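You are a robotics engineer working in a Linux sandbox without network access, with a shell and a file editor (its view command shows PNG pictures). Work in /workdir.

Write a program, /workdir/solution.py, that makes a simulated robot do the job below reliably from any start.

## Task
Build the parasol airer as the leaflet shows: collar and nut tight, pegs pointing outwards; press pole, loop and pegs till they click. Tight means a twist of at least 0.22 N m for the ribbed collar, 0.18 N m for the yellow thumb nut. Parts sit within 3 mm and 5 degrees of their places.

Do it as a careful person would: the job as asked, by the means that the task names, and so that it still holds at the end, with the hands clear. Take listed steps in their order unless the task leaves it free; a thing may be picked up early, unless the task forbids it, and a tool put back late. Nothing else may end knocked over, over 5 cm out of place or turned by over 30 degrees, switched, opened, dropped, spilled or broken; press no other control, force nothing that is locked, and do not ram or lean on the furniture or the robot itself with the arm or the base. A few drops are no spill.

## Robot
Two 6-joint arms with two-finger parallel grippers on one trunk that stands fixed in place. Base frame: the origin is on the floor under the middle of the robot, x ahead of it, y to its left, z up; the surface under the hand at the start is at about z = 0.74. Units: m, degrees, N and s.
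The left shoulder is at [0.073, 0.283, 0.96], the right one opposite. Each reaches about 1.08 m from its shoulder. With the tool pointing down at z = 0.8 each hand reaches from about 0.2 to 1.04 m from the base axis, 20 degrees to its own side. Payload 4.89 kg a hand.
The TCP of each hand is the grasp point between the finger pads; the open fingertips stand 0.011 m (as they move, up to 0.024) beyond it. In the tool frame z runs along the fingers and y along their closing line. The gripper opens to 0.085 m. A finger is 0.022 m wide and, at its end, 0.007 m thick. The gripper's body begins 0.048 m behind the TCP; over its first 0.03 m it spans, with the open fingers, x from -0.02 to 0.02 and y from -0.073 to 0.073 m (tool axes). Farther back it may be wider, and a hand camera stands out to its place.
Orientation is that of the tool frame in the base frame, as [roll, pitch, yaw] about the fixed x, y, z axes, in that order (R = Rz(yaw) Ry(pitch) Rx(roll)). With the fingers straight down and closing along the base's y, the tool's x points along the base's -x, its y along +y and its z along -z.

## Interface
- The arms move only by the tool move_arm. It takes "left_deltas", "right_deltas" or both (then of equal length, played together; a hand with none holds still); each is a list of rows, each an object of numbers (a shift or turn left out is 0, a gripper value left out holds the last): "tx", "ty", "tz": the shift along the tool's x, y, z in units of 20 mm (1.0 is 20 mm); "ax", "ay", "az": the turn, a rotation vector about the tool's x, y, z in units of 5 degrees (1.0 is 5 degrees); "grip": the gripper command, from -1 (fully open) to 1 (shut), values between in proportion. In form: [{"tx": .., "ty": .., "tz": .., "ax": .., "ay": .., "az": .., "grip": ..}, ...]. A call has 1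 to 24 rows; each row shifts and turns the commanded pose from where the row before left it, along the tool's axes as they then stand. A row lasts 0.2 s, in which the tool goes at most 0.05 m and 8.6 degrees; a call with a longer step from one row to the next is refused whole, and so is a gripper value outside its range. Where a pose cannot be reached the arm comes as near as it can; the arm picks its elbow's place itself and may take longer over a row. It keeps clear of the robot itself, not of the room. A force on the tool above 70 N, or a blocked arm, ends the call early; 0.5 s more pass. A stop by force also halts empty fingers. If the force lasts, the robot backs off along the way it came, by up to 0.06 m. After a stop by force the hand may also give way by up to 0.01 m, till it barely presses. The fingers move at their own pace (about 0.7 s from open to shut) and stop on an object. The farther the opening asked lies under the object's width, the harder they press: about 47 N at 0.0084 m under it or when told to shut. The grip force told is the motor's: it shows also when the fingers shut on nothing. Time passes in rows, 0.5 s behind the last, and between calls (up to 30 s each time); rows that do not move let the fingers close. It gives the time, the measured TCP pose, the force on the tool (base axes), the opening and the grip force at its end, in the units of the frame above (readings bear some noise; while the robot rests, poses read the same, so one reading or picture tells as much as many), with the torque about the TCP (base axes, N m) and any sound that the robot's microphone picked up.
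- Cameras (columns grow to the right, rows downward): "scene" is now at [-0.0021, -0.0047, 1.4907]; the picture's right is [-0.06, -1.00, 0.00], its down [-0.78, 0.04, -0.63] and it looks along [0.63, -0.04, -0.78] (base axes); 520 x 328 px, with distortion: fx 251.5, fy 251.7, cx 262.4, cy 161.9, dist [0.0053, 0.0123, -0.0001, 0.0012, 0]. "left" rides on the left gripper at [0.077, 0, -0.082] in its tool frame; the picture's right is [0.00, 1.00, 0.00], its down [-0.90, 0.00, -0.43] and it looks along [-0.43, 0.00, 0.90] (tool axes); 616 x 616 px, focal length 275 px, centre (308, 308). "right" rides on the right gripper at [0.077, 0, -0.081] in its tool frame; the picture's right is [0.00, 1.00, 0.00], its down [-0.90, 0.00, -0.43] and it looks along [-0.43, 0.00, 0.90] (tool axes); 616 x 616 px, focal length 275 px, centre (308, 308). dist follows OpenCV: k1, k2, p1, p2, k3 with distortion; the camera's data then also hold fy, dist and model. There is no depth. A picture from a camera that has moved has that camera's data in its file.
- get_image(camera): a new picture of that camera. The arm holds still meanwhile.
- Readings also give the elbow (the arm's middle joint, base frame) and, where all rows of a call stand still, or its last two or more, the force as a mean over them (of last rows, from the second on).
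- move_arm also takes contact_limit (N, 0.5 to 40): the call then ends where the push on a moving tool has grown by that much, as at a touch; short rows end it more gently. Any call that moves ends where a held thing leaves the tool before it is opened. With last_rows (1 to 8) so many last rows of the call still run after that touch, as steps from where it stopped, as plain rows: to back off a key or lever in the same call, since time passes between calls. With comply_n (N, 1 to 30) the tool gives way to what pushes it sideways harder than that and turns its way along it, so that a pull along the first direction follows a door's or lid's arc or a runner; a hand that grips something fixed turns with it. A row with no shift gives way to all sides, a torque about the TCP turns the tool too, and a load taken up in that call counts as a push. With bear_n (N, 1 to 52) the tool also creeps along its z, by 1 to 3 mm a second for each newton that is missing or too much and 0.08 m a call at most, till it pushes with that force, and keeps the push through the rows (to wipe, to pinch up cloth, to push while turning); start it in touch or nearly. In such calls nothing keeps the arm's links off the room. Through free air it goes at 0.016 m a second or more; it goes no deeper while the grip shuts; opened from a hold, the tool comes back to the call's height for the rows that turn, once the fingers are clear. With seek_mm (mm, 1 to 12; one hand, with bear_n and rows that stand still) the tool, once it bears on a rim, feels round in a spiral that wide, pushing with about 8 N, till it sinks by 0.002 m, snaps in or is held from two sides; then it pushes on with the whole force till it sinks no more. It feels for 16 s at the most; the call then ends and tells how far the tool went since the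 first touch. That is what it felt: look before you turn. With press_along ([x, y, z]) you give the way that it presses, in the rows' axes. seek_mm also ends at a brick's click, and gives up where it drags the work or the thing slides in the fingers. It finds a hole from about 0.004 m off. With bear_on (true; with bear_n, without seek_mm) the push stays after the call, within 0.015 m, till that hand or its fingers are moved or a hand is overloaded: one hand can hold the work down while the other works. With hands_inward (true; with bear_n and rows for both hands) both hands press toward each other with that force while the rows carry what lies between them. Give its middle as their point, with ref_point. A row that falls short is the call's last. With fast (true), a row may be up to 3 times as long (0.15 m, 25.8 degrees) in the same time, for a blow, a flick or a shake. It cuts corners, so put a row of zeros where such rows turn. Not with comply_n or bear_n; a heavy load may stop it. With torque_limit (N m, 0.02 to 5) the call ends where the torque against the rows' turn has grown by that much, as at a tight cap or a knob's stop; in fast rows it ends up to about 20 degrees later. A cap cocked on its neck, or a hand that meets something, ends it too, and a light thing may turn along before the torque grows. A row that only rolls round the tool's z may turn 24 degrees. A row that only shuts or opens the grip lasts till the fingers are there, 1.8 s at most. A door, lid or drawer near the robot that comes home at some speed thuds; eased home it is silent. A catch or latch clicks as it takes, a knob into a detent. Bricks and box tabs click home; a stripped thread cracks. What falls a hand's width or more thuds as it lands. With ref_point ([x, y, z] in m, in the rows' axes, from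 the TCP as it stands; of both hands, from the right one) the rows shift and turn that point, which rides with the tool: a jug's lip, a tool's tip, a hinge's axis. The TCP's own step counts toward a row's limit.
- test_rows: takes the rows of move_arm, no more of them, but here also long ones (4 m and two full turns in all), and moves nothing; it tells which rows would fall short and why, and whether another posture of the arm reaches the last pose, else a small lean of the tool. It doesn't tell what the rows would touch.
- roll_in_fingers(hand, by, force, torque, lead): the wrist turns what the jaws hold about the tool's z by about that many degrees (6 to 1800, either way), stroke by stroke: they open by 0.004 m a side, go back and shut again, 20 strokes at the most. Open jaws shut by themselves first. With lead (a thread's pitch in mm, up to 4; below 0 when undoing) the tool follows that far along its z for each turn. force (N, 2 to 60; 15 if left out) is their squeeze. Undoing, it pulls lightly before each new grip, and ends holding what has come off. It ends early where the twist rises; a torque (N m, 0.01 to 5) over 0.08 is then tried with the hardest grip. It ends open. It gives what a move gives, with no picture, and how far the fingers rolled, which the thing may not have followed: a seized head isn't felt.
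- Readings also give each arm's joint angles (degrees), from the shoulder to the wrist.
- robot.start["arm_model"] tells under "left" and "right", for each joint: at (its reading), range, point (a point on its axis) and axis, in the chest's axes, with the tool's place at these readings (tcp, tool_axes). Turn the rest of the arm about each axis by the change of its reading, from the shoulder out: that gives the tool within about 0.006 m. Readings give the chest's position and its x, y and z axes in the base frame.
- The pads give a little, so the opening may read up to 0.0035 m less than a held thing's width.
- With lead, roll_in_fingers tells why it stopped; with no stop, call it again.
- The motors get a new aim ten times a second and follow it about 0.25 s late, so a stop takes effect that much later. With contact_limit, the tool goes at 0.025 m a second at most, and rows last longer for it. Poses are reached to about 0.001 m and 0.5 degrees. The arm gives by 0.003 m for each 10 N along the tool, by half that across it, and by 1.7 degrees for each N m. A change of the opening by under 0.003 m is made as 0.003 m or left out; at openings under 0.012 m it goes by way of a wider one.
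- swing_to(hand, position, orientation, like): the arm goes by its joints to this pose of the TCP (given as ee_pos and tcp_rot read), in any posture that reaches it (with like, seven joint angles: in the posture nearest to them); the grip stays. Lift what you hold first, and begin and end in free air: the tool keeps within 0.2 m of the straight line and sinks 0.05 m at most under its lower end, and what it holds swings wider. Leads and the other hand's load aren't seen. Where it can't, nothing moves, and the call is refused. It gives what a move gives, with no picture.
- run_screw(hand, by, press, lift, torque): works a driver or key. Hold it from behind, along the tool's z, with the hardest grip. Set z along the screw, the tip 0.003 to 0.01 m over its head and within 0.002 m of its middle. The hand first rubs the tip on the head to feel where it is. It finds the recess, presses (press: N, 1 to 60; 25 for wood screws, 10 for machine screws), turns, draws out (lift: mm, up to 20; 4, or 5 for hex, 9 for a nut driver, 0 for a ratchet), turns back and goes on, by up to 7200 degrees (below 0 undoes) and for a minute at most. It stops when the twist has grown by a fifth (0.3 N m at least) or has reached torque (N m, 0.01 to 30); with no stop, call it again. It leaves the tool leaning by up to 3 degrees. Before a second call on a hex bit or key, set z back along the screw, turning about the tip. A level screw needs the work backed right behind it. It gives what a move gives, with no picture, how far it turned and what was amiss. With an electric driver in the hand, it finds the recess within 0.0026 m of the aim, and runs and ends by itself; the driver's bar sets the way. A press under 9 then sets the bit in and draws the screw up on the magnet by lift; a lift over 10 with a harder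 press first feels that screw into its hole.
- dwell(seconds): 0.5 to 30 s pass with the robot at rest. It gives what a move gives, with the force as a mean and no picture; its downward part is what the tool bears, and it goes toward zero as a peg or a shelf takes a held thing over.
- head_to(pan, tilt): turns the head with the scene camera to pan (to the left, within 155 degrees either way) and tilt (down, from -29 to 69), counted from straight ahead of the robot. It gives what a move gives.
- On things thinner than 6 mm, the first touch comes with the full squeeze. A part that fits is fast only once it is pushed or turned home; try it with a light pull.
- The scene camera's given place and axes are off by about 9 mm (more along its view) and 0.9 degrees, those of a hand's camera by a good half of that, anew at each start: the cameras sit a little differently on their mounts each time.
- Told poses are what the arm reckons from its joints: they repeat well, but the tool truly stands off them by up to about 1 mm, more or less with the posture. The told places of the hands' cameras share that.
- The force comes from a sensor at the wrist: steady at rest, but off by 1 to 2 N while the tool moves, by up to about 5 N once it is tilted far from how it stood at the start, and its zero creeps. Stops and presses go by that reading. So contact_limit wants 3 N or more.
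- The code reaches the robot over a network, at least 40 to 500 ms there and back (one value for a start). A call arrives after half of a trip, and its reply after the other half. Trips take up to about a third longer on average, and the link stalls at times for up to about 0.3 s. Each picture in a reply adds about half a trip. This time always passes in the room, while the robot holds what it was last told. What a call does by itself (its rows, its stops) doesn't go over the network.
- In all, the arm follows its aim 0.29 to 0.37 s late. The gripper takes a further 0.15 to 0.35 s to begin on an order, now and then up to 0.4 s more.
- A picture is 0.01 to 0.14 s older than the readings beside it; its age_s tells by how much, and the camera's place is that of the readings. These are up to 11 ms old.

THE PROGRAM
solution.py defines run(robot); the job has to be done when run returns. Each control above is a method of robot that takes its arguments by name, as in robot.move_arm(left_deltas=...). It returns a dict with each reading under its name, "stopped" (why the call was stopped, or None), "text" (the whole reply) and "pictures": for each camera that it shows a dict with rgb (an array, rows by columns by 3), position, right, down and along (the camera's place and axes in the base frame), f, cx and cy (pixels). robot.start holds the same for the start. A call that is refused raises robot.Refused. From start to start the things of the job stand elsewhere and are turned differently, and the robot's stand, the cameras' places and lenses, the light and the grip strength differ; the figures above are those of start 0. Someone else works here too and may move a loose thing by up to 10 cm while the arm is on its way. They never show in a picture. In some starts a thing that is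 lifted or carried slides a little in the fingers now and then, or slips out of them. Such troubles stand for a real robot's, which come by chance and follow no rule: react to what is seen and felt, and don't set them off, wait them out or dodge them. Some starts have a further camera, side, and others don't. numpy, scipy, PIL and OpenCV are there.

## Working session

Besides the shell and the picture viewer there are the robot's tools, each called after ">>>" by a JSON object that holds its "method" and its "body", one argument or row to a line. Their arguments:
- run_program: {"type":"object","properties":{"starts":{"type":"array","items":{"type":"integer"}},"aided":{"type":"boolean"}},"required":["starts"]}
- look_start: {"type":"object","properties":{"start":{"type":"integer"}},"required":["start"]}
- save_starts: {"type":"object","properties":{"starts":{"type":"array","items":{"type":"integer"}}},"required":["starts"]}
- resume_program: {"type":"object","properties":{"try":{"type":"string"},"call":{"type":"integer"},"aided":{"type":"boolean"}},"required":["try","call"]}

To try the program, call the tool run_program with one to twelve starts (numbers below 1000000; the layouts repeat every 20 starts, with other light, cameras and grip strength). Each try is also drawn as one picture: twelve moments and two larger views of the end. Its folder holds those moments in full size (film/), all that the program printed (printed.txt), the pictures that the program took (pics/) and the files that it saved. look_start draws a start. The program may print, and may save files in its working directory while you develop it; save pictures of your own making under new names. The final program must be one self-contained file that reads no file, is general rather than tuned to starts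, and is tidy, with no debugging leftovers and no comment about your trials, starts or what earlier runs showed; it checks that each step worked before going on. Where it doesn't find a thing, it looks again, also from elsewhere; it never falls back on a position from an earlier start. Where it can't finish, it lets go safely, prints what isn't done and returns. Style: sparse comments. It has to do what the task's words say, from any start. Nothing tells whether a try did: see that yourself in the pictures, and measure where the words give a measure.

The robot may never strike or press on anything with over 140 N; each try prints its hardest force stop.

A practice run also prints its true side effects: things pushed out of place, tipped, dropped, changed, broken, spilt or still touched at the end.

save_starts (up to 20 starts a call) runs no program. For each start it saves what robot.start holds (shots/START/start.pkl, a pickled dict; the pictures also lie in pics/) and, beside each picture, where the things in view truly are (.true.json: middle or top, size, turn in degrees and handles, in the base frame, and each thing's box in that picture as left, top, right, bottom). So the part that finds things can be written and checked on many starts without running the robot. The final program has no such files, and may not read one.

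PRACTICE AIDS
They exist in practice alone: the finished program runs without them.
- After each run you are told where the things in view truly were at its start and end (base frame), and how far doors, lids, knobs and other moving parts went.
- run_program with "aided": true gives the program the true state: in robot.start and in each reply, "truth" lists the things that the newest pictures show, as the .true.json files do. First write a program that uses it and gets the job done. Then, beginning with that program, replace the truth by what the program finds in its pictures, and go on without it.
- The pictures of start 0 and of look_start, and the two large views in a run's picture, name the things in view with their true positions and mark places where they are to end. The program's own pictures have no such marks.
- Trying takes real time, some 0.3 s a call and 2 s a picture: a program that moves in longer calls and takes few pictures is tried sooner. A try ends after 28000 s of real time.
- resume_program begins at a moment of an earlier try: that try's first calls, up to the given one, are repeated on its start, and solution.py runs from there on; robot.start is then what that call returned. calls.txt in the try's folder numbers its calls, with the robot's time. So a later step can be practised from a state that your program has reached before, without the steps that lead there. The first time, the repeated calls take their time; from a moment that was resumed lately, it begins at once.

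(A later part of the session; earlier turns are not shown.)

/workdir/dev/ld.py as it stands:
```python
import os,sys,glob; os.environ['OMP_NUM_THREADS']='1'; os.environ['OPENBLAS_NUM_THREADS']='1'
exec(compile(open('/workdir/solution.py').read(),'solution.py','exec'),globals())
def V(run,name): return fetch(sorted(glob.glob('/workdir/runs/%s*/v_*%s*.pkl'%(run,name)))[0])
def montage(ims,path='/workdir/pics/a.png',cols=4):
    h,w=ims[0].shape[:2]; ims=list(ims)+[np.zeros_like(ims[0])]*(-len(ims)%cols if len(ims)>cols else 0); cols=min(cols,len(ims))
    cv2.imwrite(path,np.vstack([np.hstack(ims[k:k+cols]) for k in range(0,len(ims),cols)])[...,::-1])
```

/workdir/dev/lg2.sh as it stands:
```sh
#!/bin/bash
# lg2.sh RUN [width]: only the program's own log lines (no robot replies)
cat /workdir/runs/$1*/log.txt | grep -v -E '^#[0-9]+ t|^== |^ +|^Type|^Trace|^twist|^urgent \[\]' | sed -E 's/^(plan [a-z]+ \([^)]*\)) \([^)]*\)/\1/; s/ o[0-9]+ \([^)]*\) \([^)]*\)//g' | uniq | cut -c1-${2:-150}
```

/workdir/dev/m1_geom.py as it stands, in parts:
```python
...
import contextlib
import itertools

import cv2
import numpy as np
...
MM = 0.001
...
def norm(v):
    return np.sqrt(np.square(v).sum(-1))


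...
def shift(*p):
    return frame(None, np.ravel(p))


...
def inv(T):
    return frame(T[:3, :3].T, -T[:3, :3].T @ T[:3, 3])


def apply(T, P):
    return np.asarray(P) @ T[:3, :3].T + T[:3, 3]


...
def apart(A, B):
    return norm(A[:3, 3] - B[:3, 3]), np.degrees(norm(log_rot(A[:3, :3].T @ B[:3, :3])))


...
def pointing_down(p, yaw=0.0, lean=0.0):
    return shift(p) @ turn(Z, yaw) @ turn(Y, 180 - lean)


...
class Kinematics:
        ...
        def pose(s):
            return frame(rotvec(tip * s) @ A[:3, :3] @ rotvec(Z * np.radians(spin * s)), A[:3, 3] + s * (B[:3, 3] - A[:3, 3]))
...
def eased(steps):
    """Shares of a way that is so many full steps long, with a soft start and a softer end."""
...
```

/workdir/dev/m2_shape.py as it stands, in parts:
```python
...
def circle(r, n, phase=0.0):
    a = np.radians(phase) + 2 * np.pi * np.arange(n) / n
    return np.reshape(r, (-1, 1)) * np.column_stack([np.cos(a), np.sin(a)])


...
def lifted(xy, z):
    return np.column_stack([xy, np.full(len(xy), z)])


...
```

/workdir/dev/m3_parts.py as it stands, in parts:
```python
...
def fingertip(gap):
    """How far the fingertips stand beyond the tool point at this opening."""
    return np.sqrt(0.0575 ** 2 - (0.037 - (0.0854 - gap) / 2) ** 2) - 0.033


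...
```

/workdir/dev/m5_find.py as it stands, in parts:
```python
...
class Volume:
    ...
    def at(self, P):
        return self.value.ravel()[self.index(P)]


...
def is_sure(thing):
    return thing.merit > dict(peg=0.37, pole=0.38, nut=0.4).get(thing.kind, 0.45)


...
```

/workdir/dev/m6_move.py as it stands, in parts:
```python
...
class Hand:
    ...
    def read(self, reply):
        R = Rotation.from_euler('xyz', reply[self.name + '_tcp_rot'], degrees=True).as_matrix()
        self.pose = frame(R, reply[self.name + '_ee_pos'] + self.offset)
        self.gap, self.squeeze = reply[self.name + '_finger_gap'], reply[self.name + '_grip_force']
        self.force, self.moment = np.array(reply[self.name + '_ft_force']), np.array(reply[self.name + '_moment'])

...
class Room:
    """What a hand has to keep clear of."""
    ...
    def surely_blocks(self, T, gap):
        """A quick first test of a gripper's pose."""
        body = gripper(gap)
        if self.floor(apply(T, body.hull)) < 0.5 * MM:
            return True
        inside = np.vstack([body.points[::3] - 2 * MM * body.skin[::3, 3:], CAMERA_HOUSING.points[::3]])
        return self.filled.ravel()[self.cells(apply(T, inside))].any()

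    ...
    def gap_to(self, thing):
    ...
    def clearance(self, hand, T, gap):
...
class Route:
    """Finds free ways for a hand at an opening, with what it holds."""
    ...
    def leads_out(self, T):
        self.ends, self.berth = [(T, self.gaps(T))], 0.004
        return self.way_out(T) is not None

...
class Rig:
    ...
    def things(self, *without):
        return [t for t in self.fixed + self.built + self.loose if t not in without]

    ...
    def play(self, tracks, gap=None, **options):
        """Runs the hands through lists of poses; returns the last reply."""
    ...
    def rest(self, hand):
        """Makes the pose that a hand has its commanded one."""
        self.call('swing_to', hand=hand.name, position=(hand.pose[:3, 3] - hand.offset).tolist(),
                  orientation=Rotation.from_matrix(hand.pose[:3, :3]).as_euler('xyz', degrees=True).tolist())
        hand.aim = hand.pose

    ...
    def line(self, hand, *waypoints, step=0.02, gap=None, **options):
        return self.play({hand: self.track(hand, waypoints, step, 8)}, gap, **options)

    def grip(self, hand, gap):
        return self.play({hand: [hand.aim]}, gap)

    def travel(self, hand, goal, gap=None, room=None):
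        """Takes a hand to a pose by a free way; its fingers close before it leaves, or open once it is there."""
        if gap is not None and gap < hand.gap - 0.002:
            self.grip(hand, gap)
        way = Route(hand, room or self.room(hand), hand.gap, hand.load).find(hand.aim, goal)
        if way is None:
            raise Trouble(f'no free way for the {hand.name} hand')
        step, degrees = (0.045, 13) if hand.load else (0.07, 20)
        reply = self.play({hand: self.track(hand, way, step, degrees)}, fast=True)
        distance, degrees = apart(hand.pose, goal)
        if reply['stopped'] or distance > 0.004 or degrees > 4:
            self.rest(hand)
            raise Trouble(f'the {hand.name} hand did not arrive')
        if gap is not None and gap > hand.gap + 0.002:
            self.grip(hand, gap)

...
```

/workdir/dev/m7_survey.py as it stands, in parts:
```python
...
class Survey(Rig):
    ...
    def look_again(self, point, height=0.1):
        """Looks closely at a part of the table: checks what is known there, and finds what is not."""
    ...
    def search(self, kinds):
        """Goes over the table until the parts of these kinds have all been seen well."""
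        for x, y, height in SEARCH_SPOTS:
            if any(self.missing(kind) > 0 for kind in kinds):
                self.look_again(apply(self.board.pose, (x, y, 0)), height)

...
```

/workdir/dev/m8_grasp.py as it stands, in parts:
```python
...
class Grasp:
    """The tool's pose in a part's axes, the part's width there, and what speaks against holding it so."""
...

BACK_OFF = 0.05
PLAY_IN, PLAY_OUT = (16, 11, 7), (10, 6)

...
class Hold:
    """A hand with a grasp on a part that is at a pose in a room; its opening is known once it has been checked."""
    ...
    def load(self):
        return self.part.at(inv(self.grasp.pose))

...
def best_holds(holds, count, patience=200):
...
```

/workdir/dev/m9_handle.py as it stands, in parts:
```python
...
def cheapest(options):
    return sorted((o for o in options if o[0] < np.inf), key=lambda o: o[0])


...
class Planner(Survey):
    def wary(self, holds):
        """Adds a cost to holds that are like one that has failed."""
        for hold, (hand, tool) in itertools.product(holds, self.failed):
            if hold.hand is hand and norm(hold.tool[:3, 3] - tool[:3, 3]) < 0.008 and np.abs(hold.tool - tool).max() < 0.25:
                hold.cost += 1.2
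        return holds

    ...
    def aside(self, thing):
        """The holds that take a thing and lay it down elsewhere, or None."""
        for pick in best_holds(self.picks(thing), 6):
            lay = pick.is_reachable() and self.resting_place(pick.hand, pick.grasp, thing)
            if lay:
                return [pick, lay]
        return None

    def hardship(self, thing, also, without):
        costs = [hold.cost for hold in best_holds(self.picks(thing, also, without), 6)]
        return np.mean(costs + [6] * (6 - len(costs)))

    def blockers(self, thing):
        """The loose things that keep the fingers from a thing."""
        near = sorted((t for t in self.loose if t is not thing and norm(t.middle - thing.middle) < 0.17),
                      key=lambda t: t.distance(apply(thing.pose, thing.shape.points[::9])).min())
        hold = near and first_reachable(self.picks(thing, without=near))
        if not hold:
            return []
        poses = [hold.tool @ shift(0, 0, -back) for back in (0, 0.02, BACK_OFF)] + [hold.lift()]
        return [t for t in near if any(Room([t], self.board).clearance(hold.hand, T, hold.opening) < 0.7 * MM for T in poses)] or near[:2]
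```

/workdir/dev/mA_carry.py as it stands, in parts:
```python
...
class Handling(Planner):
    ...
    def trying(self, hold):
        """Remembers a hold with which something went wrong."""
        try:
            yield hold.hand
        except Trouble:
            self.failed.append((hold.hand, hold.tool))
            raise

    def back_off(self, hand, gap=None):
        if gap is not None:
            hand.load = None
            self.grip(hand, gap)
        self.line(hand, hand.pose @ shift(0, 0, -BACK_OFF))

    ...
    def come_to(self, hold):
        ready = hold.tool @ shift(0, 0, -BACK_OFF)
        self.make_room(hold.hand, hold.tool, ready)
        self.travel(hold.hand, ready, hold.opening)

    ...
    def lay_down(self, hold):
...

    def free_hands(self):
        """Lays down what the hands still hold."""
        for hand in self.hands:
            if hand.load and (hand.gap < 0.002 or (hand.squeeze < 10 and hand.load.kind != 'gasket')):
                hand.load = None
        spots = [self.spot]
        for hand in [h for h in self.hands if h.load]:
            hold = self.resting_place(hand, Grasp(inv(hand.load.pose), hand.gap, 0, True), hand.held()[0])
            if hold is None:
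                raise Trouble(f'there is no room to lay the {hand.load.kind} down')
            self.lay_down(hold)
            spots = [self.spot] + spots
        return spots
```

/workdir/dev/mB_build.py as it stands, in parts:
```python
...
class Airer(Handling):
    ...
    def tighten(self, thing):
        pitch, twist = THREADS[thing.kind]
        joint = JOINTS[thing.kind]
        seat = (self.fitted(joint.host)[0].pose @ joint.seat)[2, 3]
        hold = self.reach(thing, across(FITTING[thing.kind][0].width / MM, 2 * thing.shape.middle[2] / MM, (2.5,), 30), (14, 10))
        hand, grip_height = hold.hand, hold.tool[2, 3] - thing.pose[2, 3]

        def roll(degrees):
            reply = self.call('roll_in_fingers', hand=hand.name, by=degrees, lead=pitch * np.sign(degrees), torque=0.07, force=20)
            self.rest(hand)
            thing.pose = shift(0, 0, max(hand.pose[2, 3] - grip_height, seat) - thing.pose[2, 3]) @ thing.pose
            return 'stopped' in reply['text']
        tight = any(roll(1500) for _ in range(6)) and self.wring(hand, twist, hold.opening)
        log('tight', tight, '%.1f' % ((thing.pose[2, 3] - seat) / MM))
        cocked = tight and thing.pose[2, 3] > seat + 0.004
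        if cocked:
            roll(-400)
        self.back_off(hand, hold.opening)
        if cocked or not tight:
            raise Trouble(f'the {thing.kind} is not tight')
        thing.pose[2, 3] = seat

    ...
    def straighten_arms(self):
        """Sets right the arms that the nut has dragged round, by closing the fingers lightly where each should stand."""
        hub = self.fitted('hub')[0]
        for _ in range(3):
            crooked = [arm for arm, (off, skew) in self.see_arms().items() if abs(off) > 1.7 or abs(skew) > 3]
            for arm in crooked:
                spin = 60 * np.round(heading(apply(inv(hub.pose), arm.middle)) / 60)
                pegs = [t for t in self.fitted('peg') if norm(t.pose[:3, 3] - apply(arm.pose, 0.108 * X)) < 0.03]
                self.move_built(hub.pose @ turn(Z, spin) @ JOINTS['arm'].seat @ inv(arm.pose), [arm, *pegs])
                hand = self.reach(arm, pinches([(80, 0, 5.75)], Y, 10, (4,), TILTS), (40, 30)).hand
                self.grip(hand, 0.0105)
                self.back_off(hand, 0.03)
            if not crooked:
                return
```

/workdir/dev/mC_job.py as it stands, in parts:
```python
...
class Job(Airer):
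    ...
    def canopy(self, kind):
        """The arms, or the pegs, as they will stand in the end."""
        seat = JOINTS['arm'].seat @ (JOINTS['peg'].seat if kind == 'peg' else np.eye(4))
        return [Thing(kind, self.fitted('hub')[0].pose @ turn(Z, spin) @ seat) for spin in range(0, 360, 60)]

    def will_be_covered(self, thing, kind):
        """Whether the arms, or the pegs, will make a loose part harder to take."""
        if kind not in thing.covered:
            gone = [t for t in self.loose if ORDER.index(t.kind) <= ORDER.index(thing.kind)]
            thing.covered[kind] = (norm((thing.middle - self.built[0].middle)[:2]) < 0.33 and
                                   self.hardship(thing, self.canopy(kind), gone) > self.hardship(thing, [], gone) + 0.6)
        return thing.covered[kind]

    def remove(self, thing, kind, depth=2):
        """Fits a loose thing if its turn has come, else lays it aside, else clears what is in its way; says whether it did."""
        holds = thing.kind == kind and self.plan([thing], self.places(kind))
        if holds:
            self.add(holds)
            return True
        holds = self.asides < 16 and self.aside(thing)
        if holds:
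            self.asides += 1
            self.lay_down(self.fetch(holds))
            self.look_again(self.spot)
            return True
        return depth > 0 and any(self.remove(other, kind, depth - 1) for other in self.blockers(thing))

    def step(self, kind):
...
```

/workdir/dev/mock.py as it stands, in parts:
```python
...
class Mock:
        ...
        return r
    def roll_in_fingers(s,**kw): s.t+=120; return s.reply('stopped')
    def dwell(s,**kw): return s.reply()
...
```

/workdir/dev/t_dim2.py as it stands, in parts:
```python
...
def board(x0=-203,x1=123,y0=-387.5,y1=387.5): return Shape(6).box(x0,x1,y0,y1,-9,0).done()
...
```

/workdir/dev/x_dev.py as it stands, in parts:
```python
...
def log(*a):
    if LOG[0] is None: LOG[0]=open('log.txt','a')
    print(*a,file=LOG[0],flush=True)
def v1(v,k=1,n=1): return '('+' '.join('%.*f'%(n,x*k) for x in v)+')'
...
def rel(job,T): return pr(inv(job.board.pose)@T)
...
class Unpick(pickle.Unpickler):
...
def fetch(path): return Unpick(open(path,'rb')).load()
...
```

```bash
cd /workdir/dev; ./lg2.sh 023_start25 200 | grep -v -E 'TypeError|^again|^airer|^$' | head -48; ./lg2.sh 023_start20 300 | head -4;  ./lg2.sh 023_start23 300 | head -1; grep -B3 -m1 'no way' /tmp/walk_13.txt | cut -c1-200; grep '^plan' /tmp/walk_13.txt | cut -c1-70 | tail -7;  python3 - <<'E'
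exec(open('ld.py').read())
for s in (13,):
    job,n=Unpick(open('lay/ck_%s.pkl'%s,'rb')).load()
    print(s,job.board.pose[:3,3])
    for t in job.loose:
        if t.kind in('arm','peg') : print(' ',t.kind,rel(job,t.pose),'%.2f'%getattr(t,'merit',0))
E
```

```text
survey (784.4 -139.7 748.3) (0.0 0.0 0.0) pe0.39 pe0.37 pe0.49 pe0.48 pe0.47 pe0.44 ar0.62 ar0.61 ar0.59 ar0.56 ar0.60 ar0.50 di0.66 hu0.65 di0.63 nu0.59 ga0.60 co0.63 lo0.75 po0.46
plan dish (112.8 -308.6 0.0) right 0.59 w4 | right 0.00 w4
pre dish (0.4 -0.9 0.0) (-0.2 0.2 -0.0) 0.65 250
held dish (2.0 -0.0 0.9) (1.0 -0.2 1.2) 0.52 203
goal (-0.1 -0.1 0.7) (-0.1 0.0 0.0) 0.78 134
height 0.0 (-0.0 0.4)
after dish (0.0 -0.4 0.2) (-0.1 0.0 -0.0) 0.67 219
plan gasket (-99.5 -343.7 10.0) right 0.30 w57 | right 0.79 w57
pre gasket (-0.1 -0.7 -0.0) (0.3 0.2 0.0) 0.69 174
held gasket (-0.1 -0.0 0.3) (0.1 -0.0 0.0) 0.64 157
goal (0.5 0.7 0.0) (-0.0 0.0 0.0) 0.66 112
gasket at 0.2
gasket at 0.3
plan collar (23.0 -126.1 0.0) right 0.18 w58 | right 0.06 w58
pre collar (0.5 0.0 -0.0) (0.0 -0.9 0.0) 0.60 178
held collar (0.2 0.0 0.1) (-0.1 -1.6 -0.0) 0.48 173
goal (0.6 0.4 -0.3) (0.0 -0.0 0.0) 0.62 143
height 5.7 (-0.3 -0.1)
after collar (0.3 0.6 -0.1) (-0.3 0.2 -0.0) 0.67 150
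tight True 3.4
plan pole (-164.4 100.3 20.4) right 2.01 w16 | right 2.03 w16
pre pole (0.0 1.4 -0.0) (-0.9 -0.2 -0.5) 0.75 166
held pole (-0.4 -0.0 0.0) (-0.1 -0.8 0.0) 0.70 81
goal (-0.7 -0.0 1.0) (-0.0 -0.0 1.6) 0.48 177
height 1.6 (0.6 -0.1)
height -0.0 (3.8 0.2)
plan hub (-159.5 -164.0 0.0) right 0.13 w57 | right 0.00 w57
pre hub (-0.1 -0.2 0.0) (0.1 -0.3 -0.0) 0.78 207
held hub (-0.4 0.0 0.1) (0.1 -0.0 -0.0) 0.76 196
goal (0.2 0.2 0.0) (-0.0 0.0 0.1) 0.54 101
height -0.1 (0.0 -0.3)
after hub (0.2 0.0 0.3) (0.2 -0.0 -0.4) 0.78 200
urgent [('peg', '(-25 121 12)')]
plan peg (-39.5 143.9 16.4) right 0.21 w13 | right -1.99 w13
pre peg (0.2 1.9 -0.0) (0.5 0.0 0.3) 0.73 160
found peg ['(-12.8 -262.7 16.0) (80.5 -0.2 -89.8) 0.60']
found loop ['(-73.3 -208.3 10.9) (-98.9 -0.9 -52.8) 0.65']
plan arm (-15.2 213.0 19.2) right 0.68 w10 | right 0.69 w10
pre arm (0.1 1.9 -0.0) (-0.0 0.2 -0.0) 0.78 138
held arm (-0.1 0.1 0.0) (-0.0 -0.1 -0.4) 0.79 48
goal (0.1 -0.3 0.1) (-0.0 -0.0 -0.3) 0.73 361
height 0.3 (0.5 0.7)
after arm (0.6 0.7 0.1) (-0.2 6.1 0.4) 0.69 132
plan arm (-15.2 176.4 19.1) right 0.71 w10 | right 0.78 w10
pre arm (-0.0 1.7 -0.0) (-0.0 0.0 0.1) 0.81 137
TROUBLE Trouble('the arm slipped in the fingers') 
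found peg ['(-97.9 282.6 72.0) (-0.0 2.1 -179.3) 0.40', '(-93.2 217.7 7.1) (80.8 -31.6 118.3) 0.44']
found arm ['(-14.6 249.5 19.2) (0.4 -0.0 -0.0) 0.55', '(-15.1 286.2 19.3) (0.7 -0.1 -0.0) 0.55', '(-14.3 177.0 19.1) (-0.5 0.1 -7.4) 0.56']
survey (634.1 -40.8 748.3) (0.0 0.0 -0.1) pe0.45 pe0.42 pe0.40 pe0.37 pe0.35 pe0.35 ar0.71 ar0.64 ar0.62 ar0.70 ar0.58 ar0.65 di0.56 hu0.53 di0.49 nu0.44 ga0.54 co0.55 lo0.61 po0.47
airer (-0.2 2.3 0.0) (-0.0 0.0 0.0) 0.53 632
again peg (-98.9 246.1 71.8) (-0.1 2.2 -179.5) 0.45 -> 0.48 seen 647 moved 0.4

survey (634.8 9.9 748.7) (0.0 -0.0 -0.0) pe0.52 pe0.52 pe0.57 pe0.54 pe0.52 pe0.52 ar0.65 ar0.62 ar0.62 ar0.62 ar0.61 ar0.68 di0.52 hu0.47 di0.48 nu0.45 ga0.49 co0.51 lo0.69 po0.46
#209 t425 n5  R p(-35.7 20.6 253.2) e(0.0 0.0 0.0) 0.0 F(0 0 0) M(0.00 0.00 0.00) g20.0/30 
after arm (0.0 0.0 0.0) (0.0 0.0 -0.0) 0.60 200
urgent []
TROUBLE Trouble('there is no way to take the arm') 
plan hub (-143.5 -159.9 0.0) (0.0 0.0 0.0) right 0.13 w57 o73 (-143.5 
plan loop (44.9 -141.9 10.5) (-98.0 -1.8 -79.0) right 0.66 w35 o51 (75
plan arm (-15.2 324.4 19.2) (0.6 0.1 0.0) left 0.58 w10 o26 (14.9 324.
plan arm (-15.3 287.5 19.1) (0.5 0.0 -0.0) left 0.61 w10 o26 (14.8 287
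plan arm (-15.3 213.6 18.9) (-0.7 0.1 0.0) left 0.62 w10 o26 (14.7 213
plan arm (128.5 319.5 4.8) (89.0 0.0 127.5) left 0.45 w12 o28 (106.5 3
plan arm (141.3 200.3 -3.9) (85.9 -2.9 -89.8) left 1.40 w10 o26 (155.2
13 [ 0.68 -0.04  0.75]
  peg (-100.3 369.0 6.6) (75.5 -32.5 -22.8) 0.61
  peg (-162.2 333.9 16.1) (81.1 -0.2 19.5) 0.56
  peg (-185.7 291.5 14.7) (75.7 -6.8 60.5) 0.54
  peg (-130.0 138.2 15.3) (80.5 -1.0 -106.8) 0.54
  peg (-172.4 232.7 16.0) (80.8 -0.0 -129.2) 0.51
  peg (-184.4 296.4 16.2) (81.2 -0.2 -134.5) 0.50
  arm (-15.3 213.6 18.9) (-0.7 0.1 0.0) 0.70
  arm (-15.2 324.4 19.2) (0.6 0.1 0.0) 0.65
  arm (-15.3 287.5 19.1) (0.5 0.0 -0.0) 0.63
  arm (-73.9 139.2 4.9) (88.8 -1.0 83.3) 0.68
  arm (128.5 319.5 4.8) (89.0 0.0 127.5) 0.59
  arm (141.3 200.3 -3.9) (85.9 -2.9 -89.8) 0.69
```

```bash
cd /workdir/dev; python3 - <<'E'
def sub(f,a,b):
    s=open(f).read(); assert a in s,(f,a[:60]); open(f,'w').write(s.replace(a,b,1))
sub('m1_geom.py','import itertools\n','import itertools\nimport re\n')
sub('m5_find.py','dict(peg=0.37, pole=0.38, nut=0.4).get(thing.kind, 0.45)','dict(peg=0.33, pole=0.37, nut=0.37).get(thing.kind, 0.42)')
sub('m6_move.py','''        distance, degrees = apart(hand.pose, goal)
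        if reply['stopped'] or distance > 0.004 or degrees > 4:
''','''        if not reply['stopped'] and apart(hand.pose, goal)[0] > 0.002:
            reply = self.play({hand: [goal] * 3})
        distance, degrees = apart(hand.pose, goal)
        if reply['stopped'] or distance > 0.004 or degrees > 4:
''')
sub('m8_grasp.py','''BACK_OFF = 0.05
''','''def touches(thing):
    """Shut fingertips set on top of a part as it lies."""
    P, back, grasps = apply(thing.pose, thing.shape.points), inv(thing.pose), []
    for spot in np.unique(np.round(P[:, :2] / 0.006), axis=0) * 0.006:
        off = norm(P[:, :2] - spot)
        if off.min() < MM:
            top, cost = P[off < 0.011, 2].max(), norm(spot - P[:, :2].mean(0)) / 0.025
            for yaw, lean in itertools.product(range(0, 360, 30), (0, 20, -20)):
                pose = pointing_down((*spot, top + abs(lean) * 0.1 * MM), yaw, lean) @ shift(0, 0, -fingertip(0))
                grasps.append(Grasp(back @ pose, 0, cost + abs(lean) / 40, True))
    return grasps


BACK_OFF = 0.05
''')
sub('m9_handle.py','''    def blockers(self, thing):
        """The loose things that keep the fingers from a thing."""
        near = sorted((t for t in self.loose if t is not thing and norm(t.middle - thing.middle) < 0.17),
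                      key=lambda t: t.distance(apply(thing.pose, thing.shape.points[::9])).min())
        hold =''','''    def dragging(self, thing):
        """A touch on top of a thing and the shift that drags it to where it is easiest to take, or None."""
        room = Room(self.things(thing), self.board)
        grasps = [g for g in touches(thing) if not room.surely_blocks(thing.pose @ g.pose, 0)]
        holds = best_holds(self.wary([Hold(hand, g, thing, room, (0,), g.cost) for hand in self.hands for g in grasps]), 80, 400)
        need, options = min(room.gap_to(thing.at(shift(MM * Z) @ thing.pose)), 0) - 0.5 * MM, []
        for direction in lifted(circle(1, 12), 0):
            for steps in range(1, 19):
                way = 0.008 * steps * direction
                moved = thing.at(shift(way) @ thing.pose)
                free = [h for h in (holds if steps == 1 else free) if room.clearance(h.hand, shift(way) @ h.tool, 0) > 1.5 * MM]
                if (not free or room.gap_to(moved.at(shift(MM * Z) @ moved.pose)) < need
                        or self.board.distance(np.array([moved.middle, thing.middle])) @ (1, -1) > 0.01):
                    break
                if steps in (3, 6, 10, 18):
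                    moved.grasps = thing.grasps
                    options.append((self.hardship(moved, [], self.loose) + free[0].cost / 3 + steps / 20 + self.random.random() / 2, free, way))
        return next(((hold, way) for _, free, way in cheapest(options) for hold in free[:3]
                     if all(Route(hold.hand, room, 0, None).leads_out(shift(k * way) @ hold.tool @ shift(0, 0, -BACK_OFF)) for k in (0, 1))), None)

    def neighbours(self, thing):
        return sorted((t for t in self.loose if t is not thing and norm(t.middle - thing.middle) < 0.17),
                      key=lambda t: t.distance(apply(thing.pose, thing.shape.points[::9])).min())

    def blockers(self, thing):
        """The loose things that keep the fingers from a thing."""
        near = self.neighbours(thing)
        hold =''')
sub('mA_carry.py','''    def free_hands(self):''','''    def drag(self, hold, way):
        log('drag', hold.part.kind, rel(self, hold.part.pose), v1(way, 1000), hold.hand.name, rel(self, hold.tool))
        self.spot = hold.part.middle
        with self.trying(hold) as hand:
            self.come_to(hold)
            self.line(hand, hold.tool @ shift(0, 0, -0.005), step=0.008, contact_limit=6)
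            self.play({hand: [hand.aim] * 2}, bear_n=6, press_along=(-hand.aim[2, :3]).tolist())
            self.play({hand: [shift(s * way) @ hand.aim for s in eased(norm(way) / 0.008)]}, bear_n=6, press_along=(-hand.aim[2, :3]).tolist())
            self.back_off(hand)
        hold.part.pose = shift(way) @ hold.part.pose

    def free_hands(self):''')
sub('mC_job.py','''        """Fits a loose thing if its turn has come, else lays it aside, else clears what is in its way; says whether it did."""''',
'''        """Fits a loose thing if its turn has come, else lays it aside, clears its way or drags it out; says whether it did."""''')
sub('mC_job.py','''        holds = self.asides < 16 and self.aside(thing)
        if holds:
            self.asides += 1
            self.lay_down(self.fetch(holds))
            self.look_again(self.spot)
            return True
        return depth > 0 and any(self.remove(other, kind, depth - 1) for other in self.blockers(thing))
''','''        if self.asides > 24:
            return False
        holds = self.aside(thing)
        if not holds and depth and any(self.remove(other, kind, depth - 1) for other in self.blockers(thing)):
            return True
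        touch = not holds and self.dragging(thing)
        if not holds and not touch:
            return depth and any(self.remove(other, kind, 0) for other in self.neighbours(thing)[:3])
        self.asides += 1
        if holds:
            self.lay_down(self.fetch(holds))
        else:
            self.drag(*touch)
        self.look_again(self.spot)
        return True
''')
sub('mC_job.py','''self.hardship(thing, self.canopy(kind), gone) > self.hardship(thing, [], gone) + 0.6)''','''self.hardship(thing, self.canopy(kind), gone) > min(self.hardship(thing, [], gone) + 0.6, 5))''')
sub('mB_build.py','''        hand, grip_height = hold.hand, hold.tool[2, 3] - thing.pose[2, 3]
''','''        hand = hold.hand
''')
sub('mB_build.py','''            thing.pose = shift(0, 0, max(hand.pose[2, 3] - grip_height, seat) - thing.pose[2, 3]) @ thing.pose
''','''            turns = np.sign(degrees) * abs(float(re.search(r'fingers rolled: (\\S+)', reply['text'])[1])) / 360
            thing.pose[2, 3] = max(thing.pose[2, 3] - turns * pitch * MM, seat)
''')
sub('mB_build.py','''seat + 0.004''','''seat + 0.003''')
sub('mB_build.py','''                self.grip(hand, 0.0105)
''','''                place = hand.aim
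                self.grip(hand, 0.0105)
                for _ in range(4):
                    lag = (place - hand.pose)[:3, 3] * (1, 1, 0)
                    if norm(lag) > 0.6 * MM:
                        self.play({hand: [shift(0.8 * lag) @ hand.aim] * 2})
                self.rest(hand)
''')
sub('mock.py',"s.reply('stopped')","s.reply('fingers rolled: 2200.0 | stopped')")
E
./mk.sh x_dev.py e_full.py; (timeout 570 python3 t_walk.py 13 > /tmp/w1.txt 2>&1 &) ; timeout 570 python3 t_walk.py 4 > /tmp/w2.txt 2>&1; sleep 15; cat /tmp/w1.txt /tmp/w2.txt; grep -A1 -E '^drag' /tmp/walk_{4,13}.txt | cut -c1-220; grep -E '^(plan|drag)' /tmp/walk_{4,13}.txt | cut -c1-90
```

```text
13 65s sim 1018 asides 3 handovers 10 worst [1.4, 1.4, 2.1] []
4 59s sim 967 asides 4 handovers 6 worst [2.97, 3.15, 3.31] []
/tmp/walk_13.txt:drag arm (-73.9 139.2 4.9) (88.8 -1.0 83.3) (-0.0 -24.0 0.0) left (-61.0 190.0 35.4) (-180.0 0.0 -180.0)
/tmp/walk_13.txt-#106 t275 n7  R p(-100.0 -420.0 270.0) e(-0.0 0.0 0.0) 0.0 F(0 0 0) M(0.00 0.00 0.00) g50.6/30 
/tmp/walk_4.txt:plan dish (35.1 -294.5 0.0) (0.0 0.0 0.0) right 0.59 w4 o20 (35.1 -363.9 3
/tmp/walk_4.txt:plan gasket (-99.2 -344.4 10.0) (0.0 0.0 0.0) right 0.30 w57 o73 (-99.2 -3
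/tmp/walk_4.txt:plan collar (-39.6 -141.2 0.0) (0.0 0.0 0.0) right 0.18 w58 o75 (-39.6 -14
/tmp/walk_4.txt:plan pole (-164.7 99.7 20.0) (89.8 -29.2 0.3) right 2.04 w16 o32 (-172.9 1
/tmp/walk_4.txt:plan hub (-158.9 -165.1 0.0) (0.0 0.0 0.0) right 0.13 w57 o73 (-158.9 -165
/tmp/walk_4.txt:plan loop (31.9 -143.6 11.2) (-98.3 -2.0 -65.0) right 0.54 w35 o51 (59.5 -
/tmp/walk_4.txt:plan peg (-55.3 261.8 6.0) (80.3 -32.3 -146.0) left 3.31 w15 o22 (-46.9 23
/tmp/walk_4.txt:plan peg (-54.1 259.5 6.0) (79.7 -34.5 47.4) left 3.15 w14 o30 (-50.4 262.
/tmp/walk_4.txt:plan arm (-15.2 250.5 18.5) (-0.2 0.1 0.0) right 0.93 w10 o26 (14.8 250.6 
/tmp/walk_4.txt:plan arm (-15.0 176.6 18.6) (-0.3 -0.0 0.0) right 0.87 w10 o26 (-1.0 176.7
/tmp/walk_4.txt:plan arm (-15.0 361.5 18.1) (0.8 0.0 0.0) left 0.54 w10 o26 (15.0 361.2 41
/tmp/walk_4.txt:plan arm (-15.1 287.5 18.4) (0.1 -0.0 -0.0) left 0.71 w10 o26 (6.9 287.4 4
/tmp/walk_4.txt:plan arm (-15.1 324.5 18.3) (0.4 -0.0 0.0) left 0.56 w10 o26 (14.9 324.3 4
/tmp/walk_4.txt:plan arm (-152.5 187.8 4.6) (93.5 -1.5 109.2) left 0.96 w12 o28 (-172.3 26
/tmp/walk_4.txt:plan disc (-166.9 -249.8 7.5) (0.0 0.0 0.0) right 0.13 w57 o73 (-166.9 -24
/tmp/walk_4.txt:plan nut (-158.5 -330.2 0.0) (0.0 0.0 0.0) right 0.29 w32 o48 (-158.5 -330
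/tmp/walk_4.txt:plan loop (-13.4 -260.0 13.5) (-101.3 0.0 -90.0) right 0.67 w17 o33 (-13.1
/tmp/walk_4.txt:plan peg (-158.6 -174.8 63.3) (0.0 0.0 60.0) right 0.59 w14 o30 (-157.1 -1
/tmp/walk_4.txt:plan peg (-99.0 321.5 71.4) (0.1 1.7 -179.4) right 1.37 w14 o30 (-102.8 32
/tmp/walk_4.txt:plan peg (-95.7 -274.6 8.7) (80.5 -30.2 -25.7) right 0.64 w13 o29 (-73.9 -
/tmp/walk_4.txt:plan peg (111.6 195.6 6.6) (81.1 0.3 -20.0) left 0.52 w13 o29 (138.6 211.2
/tmp/walk_4.txt:plan peg (-54.0 385.7 15.5) (81.5 -1.0 -163.7) left 2.97 w15 o22 (-61.9 35
/tmp/walk_4.txt:plan peg (-152.5 200.1 16.8) (81.1 1.7 -26.0) left 0.66 w12 o28 (-161.1 20
/tmp/walk_4.txt:plan peg (-167.1 235.7 17.8) (80.5 0.0 0.0) left 1.29 w15 o31 (-151.5 283.
/tmp/walk_13.txt:plan dish (35.1 -294.6 0.0) (0.0 0.0 0.0) right 0.59 w4 o20 (17.1 -227.6 
/tmp/walk_13.txt:plan gasket (-99.6 -344.5 10.0) (0.0 0.0 0.0) right 0.30 w57 o73 (-99.6 -
/tmp/walk_13.txt:plan collar (-29.8 -143.9 0.0) (0.0 0.0 0.0) right 0.18 w58 o75 (-29.8 -1
/tmp/walk_13.txt:plan pole (-164.4 100.0 20.0) (89.9 -29.3 0.0) right 2.10 w16 o32 (-173.0
/tmp/walk_13.txt:plan hub (-143.5 -159.9 0.0) (0.0 0.0 0.0) right 0.13 w57 o73 (-143.5 -15
/tmp/walk_13.txt:plan loop (44.9 -141.9 10.5) (-98.0 -1.8 -79.0) right 0.66 w35 o51 (75.0 
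/tmp/walk_13.txt:drag arm (-73.9 139.2 4.9) (88.8 -1.0 83.3) (-0.0 -24.0 0.0) left (-61.0 
/tmp/walk_13.txt:plan arm (-73.9 115.2 4.9) (88.8 -1.0 83.3) left 1.40 w12 o28 (-67.4 125.
/tmp/walk_13.txt:plan arm (-15.2 324.4 19.2) (0.6 0.1 0.0) left 0.58 w10 o26 (14.9 324.1 4
/tmp/walk_13.txt:plan arm (-15.3 287.5 19.1) (0.5 0.0 -0.0) left 0.61 w10 o26 (14.8 287.4 
/tmp/walk_13.txt:plan arm (-15.3 213.6 18.9) (-0.7 0.1 0.0) left 0.62 w10 o26 (14.7 213.9 
/tmp/walk_13.txt:plan arm (128.5 319.5 4.8) (89.0 0.0 127.5) left 0.45 w12 o28 (106.5 357.
/tmp/walk_13.txt:plan arm (141.3 200.3 -3.9) (85.9 -2.9 -89.8) left 1.40 w10 o26 (155.2 20
/tmp/walk_13.txt:plan disc (-167.4 -249.8 7.5) (0.0 0.0 0.0) right 0.13 w57 o73 (-167.4 -2
/tmp/walk_13.txt:plan nut (-169.9 -334.3 0.0) (0.0 0.0 0.0) right 0.29 w32 o48 (-169.9 -33
/tmp/walk_13.txt:plan loop (-13.4 -260.0 13.5) (-101.3 0.0 -90.0) right 0.46 w35 o51 (16.9
/tmp/walk_13.txt:plan peg (-185.7 291.5 14.7) (75.7 -6.8 60.5) left 0.22 w13 o29 (-211.7 3
/tmp/walk_13.txt:plan peg (-162.2 333.9 16.1) (81.1 -0.2 19.5) left 0.35 w13 o29 (-161.7 3
/tmp/walk_13.txt:plan peg (-172.4 232.7 16.0) (80.8 -0.0 -129.2) right 0.79 w13 o29 (-161.
/tmp/walk_13.txt:plan peg (-184.4 296.4 16.2) (81.2 -0.2 -134.5) right 0.79 w13 o29 (-173.
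/tmp/walk_13.txt:plan peg (-100.3 369.0 6.6) (75.5 -32.5 -22.8) left 0.71 w13 o29 (-74.9 4
/tmp/walk_13.txt:plan peg (-130.0 138.2 15.3) (80.5 -1.0 -106.8) left 0.63 w29 o45 (-143.0
/tmp/walk_13.txt:plan peg (-142.5 -173.1 17.8) (80.5 0.0 -120.0) right 0.20 w13 o29 (-123.
```

>>> {"method": "run_program", "body": {
  "starts": [33,24,30,32]
}}

```text
start 33: the program ran to its end; ended at 1007 s after 465 calls; force stops 0; side effects: pa arm3 is still touched; picture: runs/024_start33/film.png
truly, at the start (base frame, m): drip dish middle [0.72, -0.335, 0.758], turned -90.0 degrees; dish gasket middle [0.585, -0.385, 0.761], turned -90.0 degrees; slotted hub middle [0.541, -0.2, 0.76], turned 25.0 degrees; airer arm middle [0.782, 0.325, 0.754], turned 128.0 degrees; airer arm middle [0.725, 0.285, 0.77], turned 0.0 degrees; airer arm middle [0.725, 0.248, 0.77], turned 0.0 degrees; airer arm middle [0.619, 0.154, 0.755], turned 83.0 degrees; airer arm middle [0.725, 0.174, 0.77], turned 0.0 degrees; airer arm middle [0.825, 0.105, 0.748], turned -91.0 degrees; clamp disc middle [0.517, -0.29, 0.761], turned -90.0 degrees; ribbed collar middle [0.655, -0.184, 0.757], turned 135.0 degrees; six-sided pole middle [0.52, -0.043, 0.769], turned 97.0 degrees; clip-on peg middle [0.607, 0.346, 0.752], turned -23.0 degrees; clip-on peg middle [0.525, 0.17, 0.756], turned -129.0 degrees; clip-on peg middle [0.483, 0.273, 0.754], turned 60.0 degrees; clip-on peg middle [0.51, 0.232, 0.756], turned -135.0 degrees
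truly, at the end (base frame, m): drip dish middle [0.685, -0.041, 0.776], turned -97.0 degrees; dish gasket middle [0.686, -0.04, 0.772], turned -90.0 degrees; slotted hub middle [0.685, -0.04, 0.914], turned 30.0 degrees; airer arm middle [0.685, 0.035, 0.925], turned 90.0 degrees; airer arm middle [0.685, -0.115, 0.924], turned -90.0 degrees; airer arm middle [0.75, -0.003, 0.925], turned 30.0 degrees; airer arm middle [0.604, 0.152, 0.755], turned 85.0 degrees; airer arm middle [0.62, -0.077, 0.925], turned -150.0 degrees; airer arm middle [0.75, -0.078, 0.925], turned -30.0 degrees; clamp disc middle [0.517, -0.29, 0.761], turned -90.0 degrees; ribbed collar middle [0.685, -0.04, 0.783], turned 124.0 degrees; six-sided pole middle [0.685, -0.04, 0.87], turned -30.0 degrees; clip-on peg middle [0.607, 0.346, 0.752], turned -23.0 degrees; clip-on peg middle [0.525, 0.17, 0.756], turned -129.0 degrees; clip-on peg middle [0.483, 0.273, 0.754], turned 60.0 degrees; clip-on peg middle [0.511, 0.232, 0.756], turned -135.0 degrees
Not done: arm (1 of 6)
Not done: disc (1 of 1)
Not done: nut (1 of 1)
Not done: loop (1 of 1)
Not done: peg (6 of 6)

start 24: the program ran to its end; ended at 1098 s after 618 calls; force stops 0; side effects: none; picture: runs/024_start24/film.png
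truly, at the start (base frame, m): drip dish middle [0.77, -0.385, 0.758], turned -90.0 degrees; dish gasket middle [0.635, -0.435, 0.761], turned -90.0 degrees; slotted hub middle [0.575, -0.255, 0.76], turned -90.0 degrees; airer arm middle [0.775, 0.272, 0.77], turned 0.0 degrees; airer arm middle [0.775, 0.235, 0.77], turned 0.0 degrees; airer arm middle [0.775, 0.198, 0.77], turned 0.0 degrees; airer arm middle [0.775, 0.161, 0.77], turned 0.0 degrees; airer arm middle [0.566, 0.151, 0.755], turned 109.0 degrees; airer arm middle [0.775, 0.087, 0.77], turned 0.0 degrees; clamp disc middle [0.567, -0.34, 0.761], turned -90.0 degrees; ribbed collar middle [0.695, -0.231, 0.757], turned 15.0 degrees; six-sided pole middle [0.57, -0.093, 0.769], turned 97.0 degrees; clip-on peg middle [0.672, 0.196, 0.754], turned 48.0 degrees; clip-on peg middle [0.627, 0.236, 0.795], turned -180.0 degrees; clip-on peg middle [0.678, 0.27, 0.756], turned -164.0 degrees; clip-on peg middle [0.602, 0.128, 0.757], turned -26.0 degrees
truly, at the end (base frame, m): drip dish middle [0.735, -0.09, 0.776], turned -98.0 degrees; dish gasket middle [0.635, -0.434, 0.761], turned -91.0 degrees; slotted hub middle [0.575, -0.255, 0.76], turned -90.0 degrees; airer arm middle [0.775, 0.272, 0.77], turned 0.0 degrees; airer arm middle [0.775, 0.235, 0.77], turned 0.0 degrees; airer arm middle [0.775, 0.198, 0.77], turned 0.0 degrees; airer arm middle [0.775, 0.161, 0.77], turned 0.0 degrees; airer arm middle [0.566, 0.151, 0.755], turned 109.0 degrees; airer arm middle [0.775, 0.087, 0.77], turned 0.0 degrees; clamp disc middle [0.567, -0.34, 0.761], turned -90.0 degrees; ribbed collar middle [0.647, -0.158, 0.757], turned 18.0 degrees; six-sided pole middle [0.57, -0.093, 0.769], turned 97.0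 degrees; clip-on peg middle [0.672, 0.196, 0.754], turned 47.0 degrees; clip-on peg middle [0.627, 0.236, 0.795], turned -180.0 degrees; clip-on peg middle [0.679, 0.27, 0.756], turned -164.0 degrees; clip-on peg middle [0.602, 0.128, 0.757], turned -26.0 degrees
Not done: gasket (1 of 1)
Not done: collar (1 of 1)
Not done: pole (1 of 1)
Not done: hub (1 of 1)
Not done: arm (6 of 6)
Not done: disc (1 of 1)
Not done: nut (1 of 1)
Not done: loop (1 of 1)
Not done: peg (6 of 6)

start 30: the program ran to its end; ended at 3103 s after 1438 calls; force stops 0; side effects: none; picture: runs/024_start30/film.png
truly, at the start (base frame, m): drip dish middle [0.77, -0.235, 0.758], turned -90.0 degrees; dish gasket middle [0.635, -0.285, 0.761], turned -90.0 degrees; slotted hub middle [0.731, -0.089, 0.76], turned 91.0 degrees; airer arm middle [0.586, 0.362, 0.755], turned -158.0 degrees; airer arm middle [0.744, 0.426, 0.768], turned 15.0 degrees; airer arm middle [0.679, 0.253, 0.755], turned 98.0 degrees; airer arm middle [0.835, 0.348, 0.762], turned -14.0 degrees; airer arm middle [0.775, 0.274, 0.77], turned 0.0 degrees; airer arm middle [0.797, 0.169, 0.755], turned 139.0 degrees; clamp disc middle [0.567, -0.19, 0.761], turned -90.0 degrees; ribbed collar middle [0.64, -0.195, 0.757], turned -90.0 degrees; six-sided pole middle [0.57, 0.057, 0.769], turned 98.0 degrees; clip-on peg middle [0.84, 0.403, 0.756], turned -168.0 degrees; clip-on peg middle [0.572, 0.29, 0.756], turned 160.0 degrees; clip-on peg middle [0.627, 0.348, 0.795], turned -180.0 degrees; clip-on peg middle [0.627, 0.31, 0.795], turned -180.0 degrees
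truly, at the end (base frame, m): drip dish middle [0.681, 0.059, 0.776], turned -84.0 degrees; dish gasket middle [0.681, 0.06, 0.772], turned -107.0 degrees; slotted hub middle [0.68, 0.06, 0.914], turned 87.0 degrees; airer arm middle [0.619, 0.102, 0.927], turned 145.0 degrees; airer arm middle [0.745, 0.096, 0.927], turned 30.0 degrees; airer arm middle [0.744, 0.022, 0.927], turned -30.0 degrees; airer arm middle [0.682, 0.135, 0.927], turned 89.0 degrees; airer arm middle [0.614, 0.026, 0.927], turned -153.0 degrees; airer arm middle [0.678, -0.015, 0.927], turned -92.0 degrees; clamp disc middle [0.68, 0.061, 0.941], turned -97.0 degrees; ribbed collar middle [0.68, 0.06, 0.783], turned -104.0 degrees; six-sided pole middle [0.68, 0.06, 0.87], turned 30.0 degrees; clip-on peg middle [0.796, -0.014, 0.911], turned -31.0 degrees; clip-on peg middle [0.569, 0.141, 0.911], turned 145.0 degrees; clip-on peg middle [0.556, 0.002, 0.911], turned -155.0 degrees; clip-on peg middle [0.802, 0.123, 0.911], turned 29.0 degrees

start 32: the program ran to its end; ended at 1582 s after 754 calls; force stops 0; side effects: none; picture: runs/024_start32/film.png
truly, at the start (base frame, m): drip dish middle [0.67, -0.235, 0.758], turned -90.0 degrees; dish gasket middle [0.535, -0.285, 0.761], turned -90.0 degrees; slotted hub middle [0.475, -0.105, 0.76], turned -90.0 degrees; airer arm middle [0.668, 0.421, 0.754], turned 88.0 degrees; airer arm middle [0.47, 0.362, 0.755], turned -87.0 degrees; airer arm middle [0.441, 0.432, 0.754], turned 48.0 degrees; airer arm middle [0.675, 0.311, 0.77], turned 0.0 degrees; airer arm middle [0.675, 0.274, 0.77], turned 0.0 degrees; airer arm middle [0.654, 0.158, 0.755], turned -21.0 degrees; clamp disc middle [0.467, -0.19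, 0.761], turned -90.0 degrees; ribbed collar middle [0.665, -0.079, 0.757], turned -124.0 degrees; six-sided pole middle [0.47, 0.057, 0.769], turned 97.0 degrees; clip-on peg middle [0.58, 0.408, 0.756], turned -146.0 degrees; clip-on peg middle [0.583, 0.295, 0.756], turned -6.0 degrees; clip-on peg middle [0.727, 0.362, 0.762], turned -44.0 degrees; clip-on peg middle [0.527, 0.31, 0.795], turned -180.0 degrees
truly, at the end (base frame, m): drip dish middle [0.636, 0.058, 0.776], turned -87.0 degrees; dish gasket middle [0.637, 0.059, 0.772], turned -92.0 degrees; slotted hub middle [0.636, 0.059, 0.914], turned -93.0 degrees; airer arm middle [0.64, 0.133, 0.927], turned 86.0 degrees; airer arm middle [0.568, 0.028, 0.927], turned -156.0 degrees; airer arm middle [0.574, 0.101, 0.927], turned 145.0 degrees; airer arm middle [0.63, -0.015, 0.927], turned -95.0 degrees; airer arm middle [0.702, 0.093, 0.927], turned 27.0 degrees; airer arm middle [0.698, 0.017, 0.927], turned -35.0 degrees; clamp disc middle [0.637, 0.059, 0.941], turned -107.0 degrees; ribbed collar middle [0.636, 0.059, 0.783], turned -131.0 degrees; six-sided pole middle [0.636, 0.059, 0.87], turned 28.0 degrees; clip-on peg middle [0.649, 0.195, 0.911], turned 86.0 degrees; clip-on peg middle [0.525, 0.141, 0.911], turned 145.0 degrees; clip-on peg middle [0.509, 0.006, 0.911], turned -156.0 degrees; clip-on peg middle [0.746, -0.022, 0.911], turned -35.0 degrees
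```

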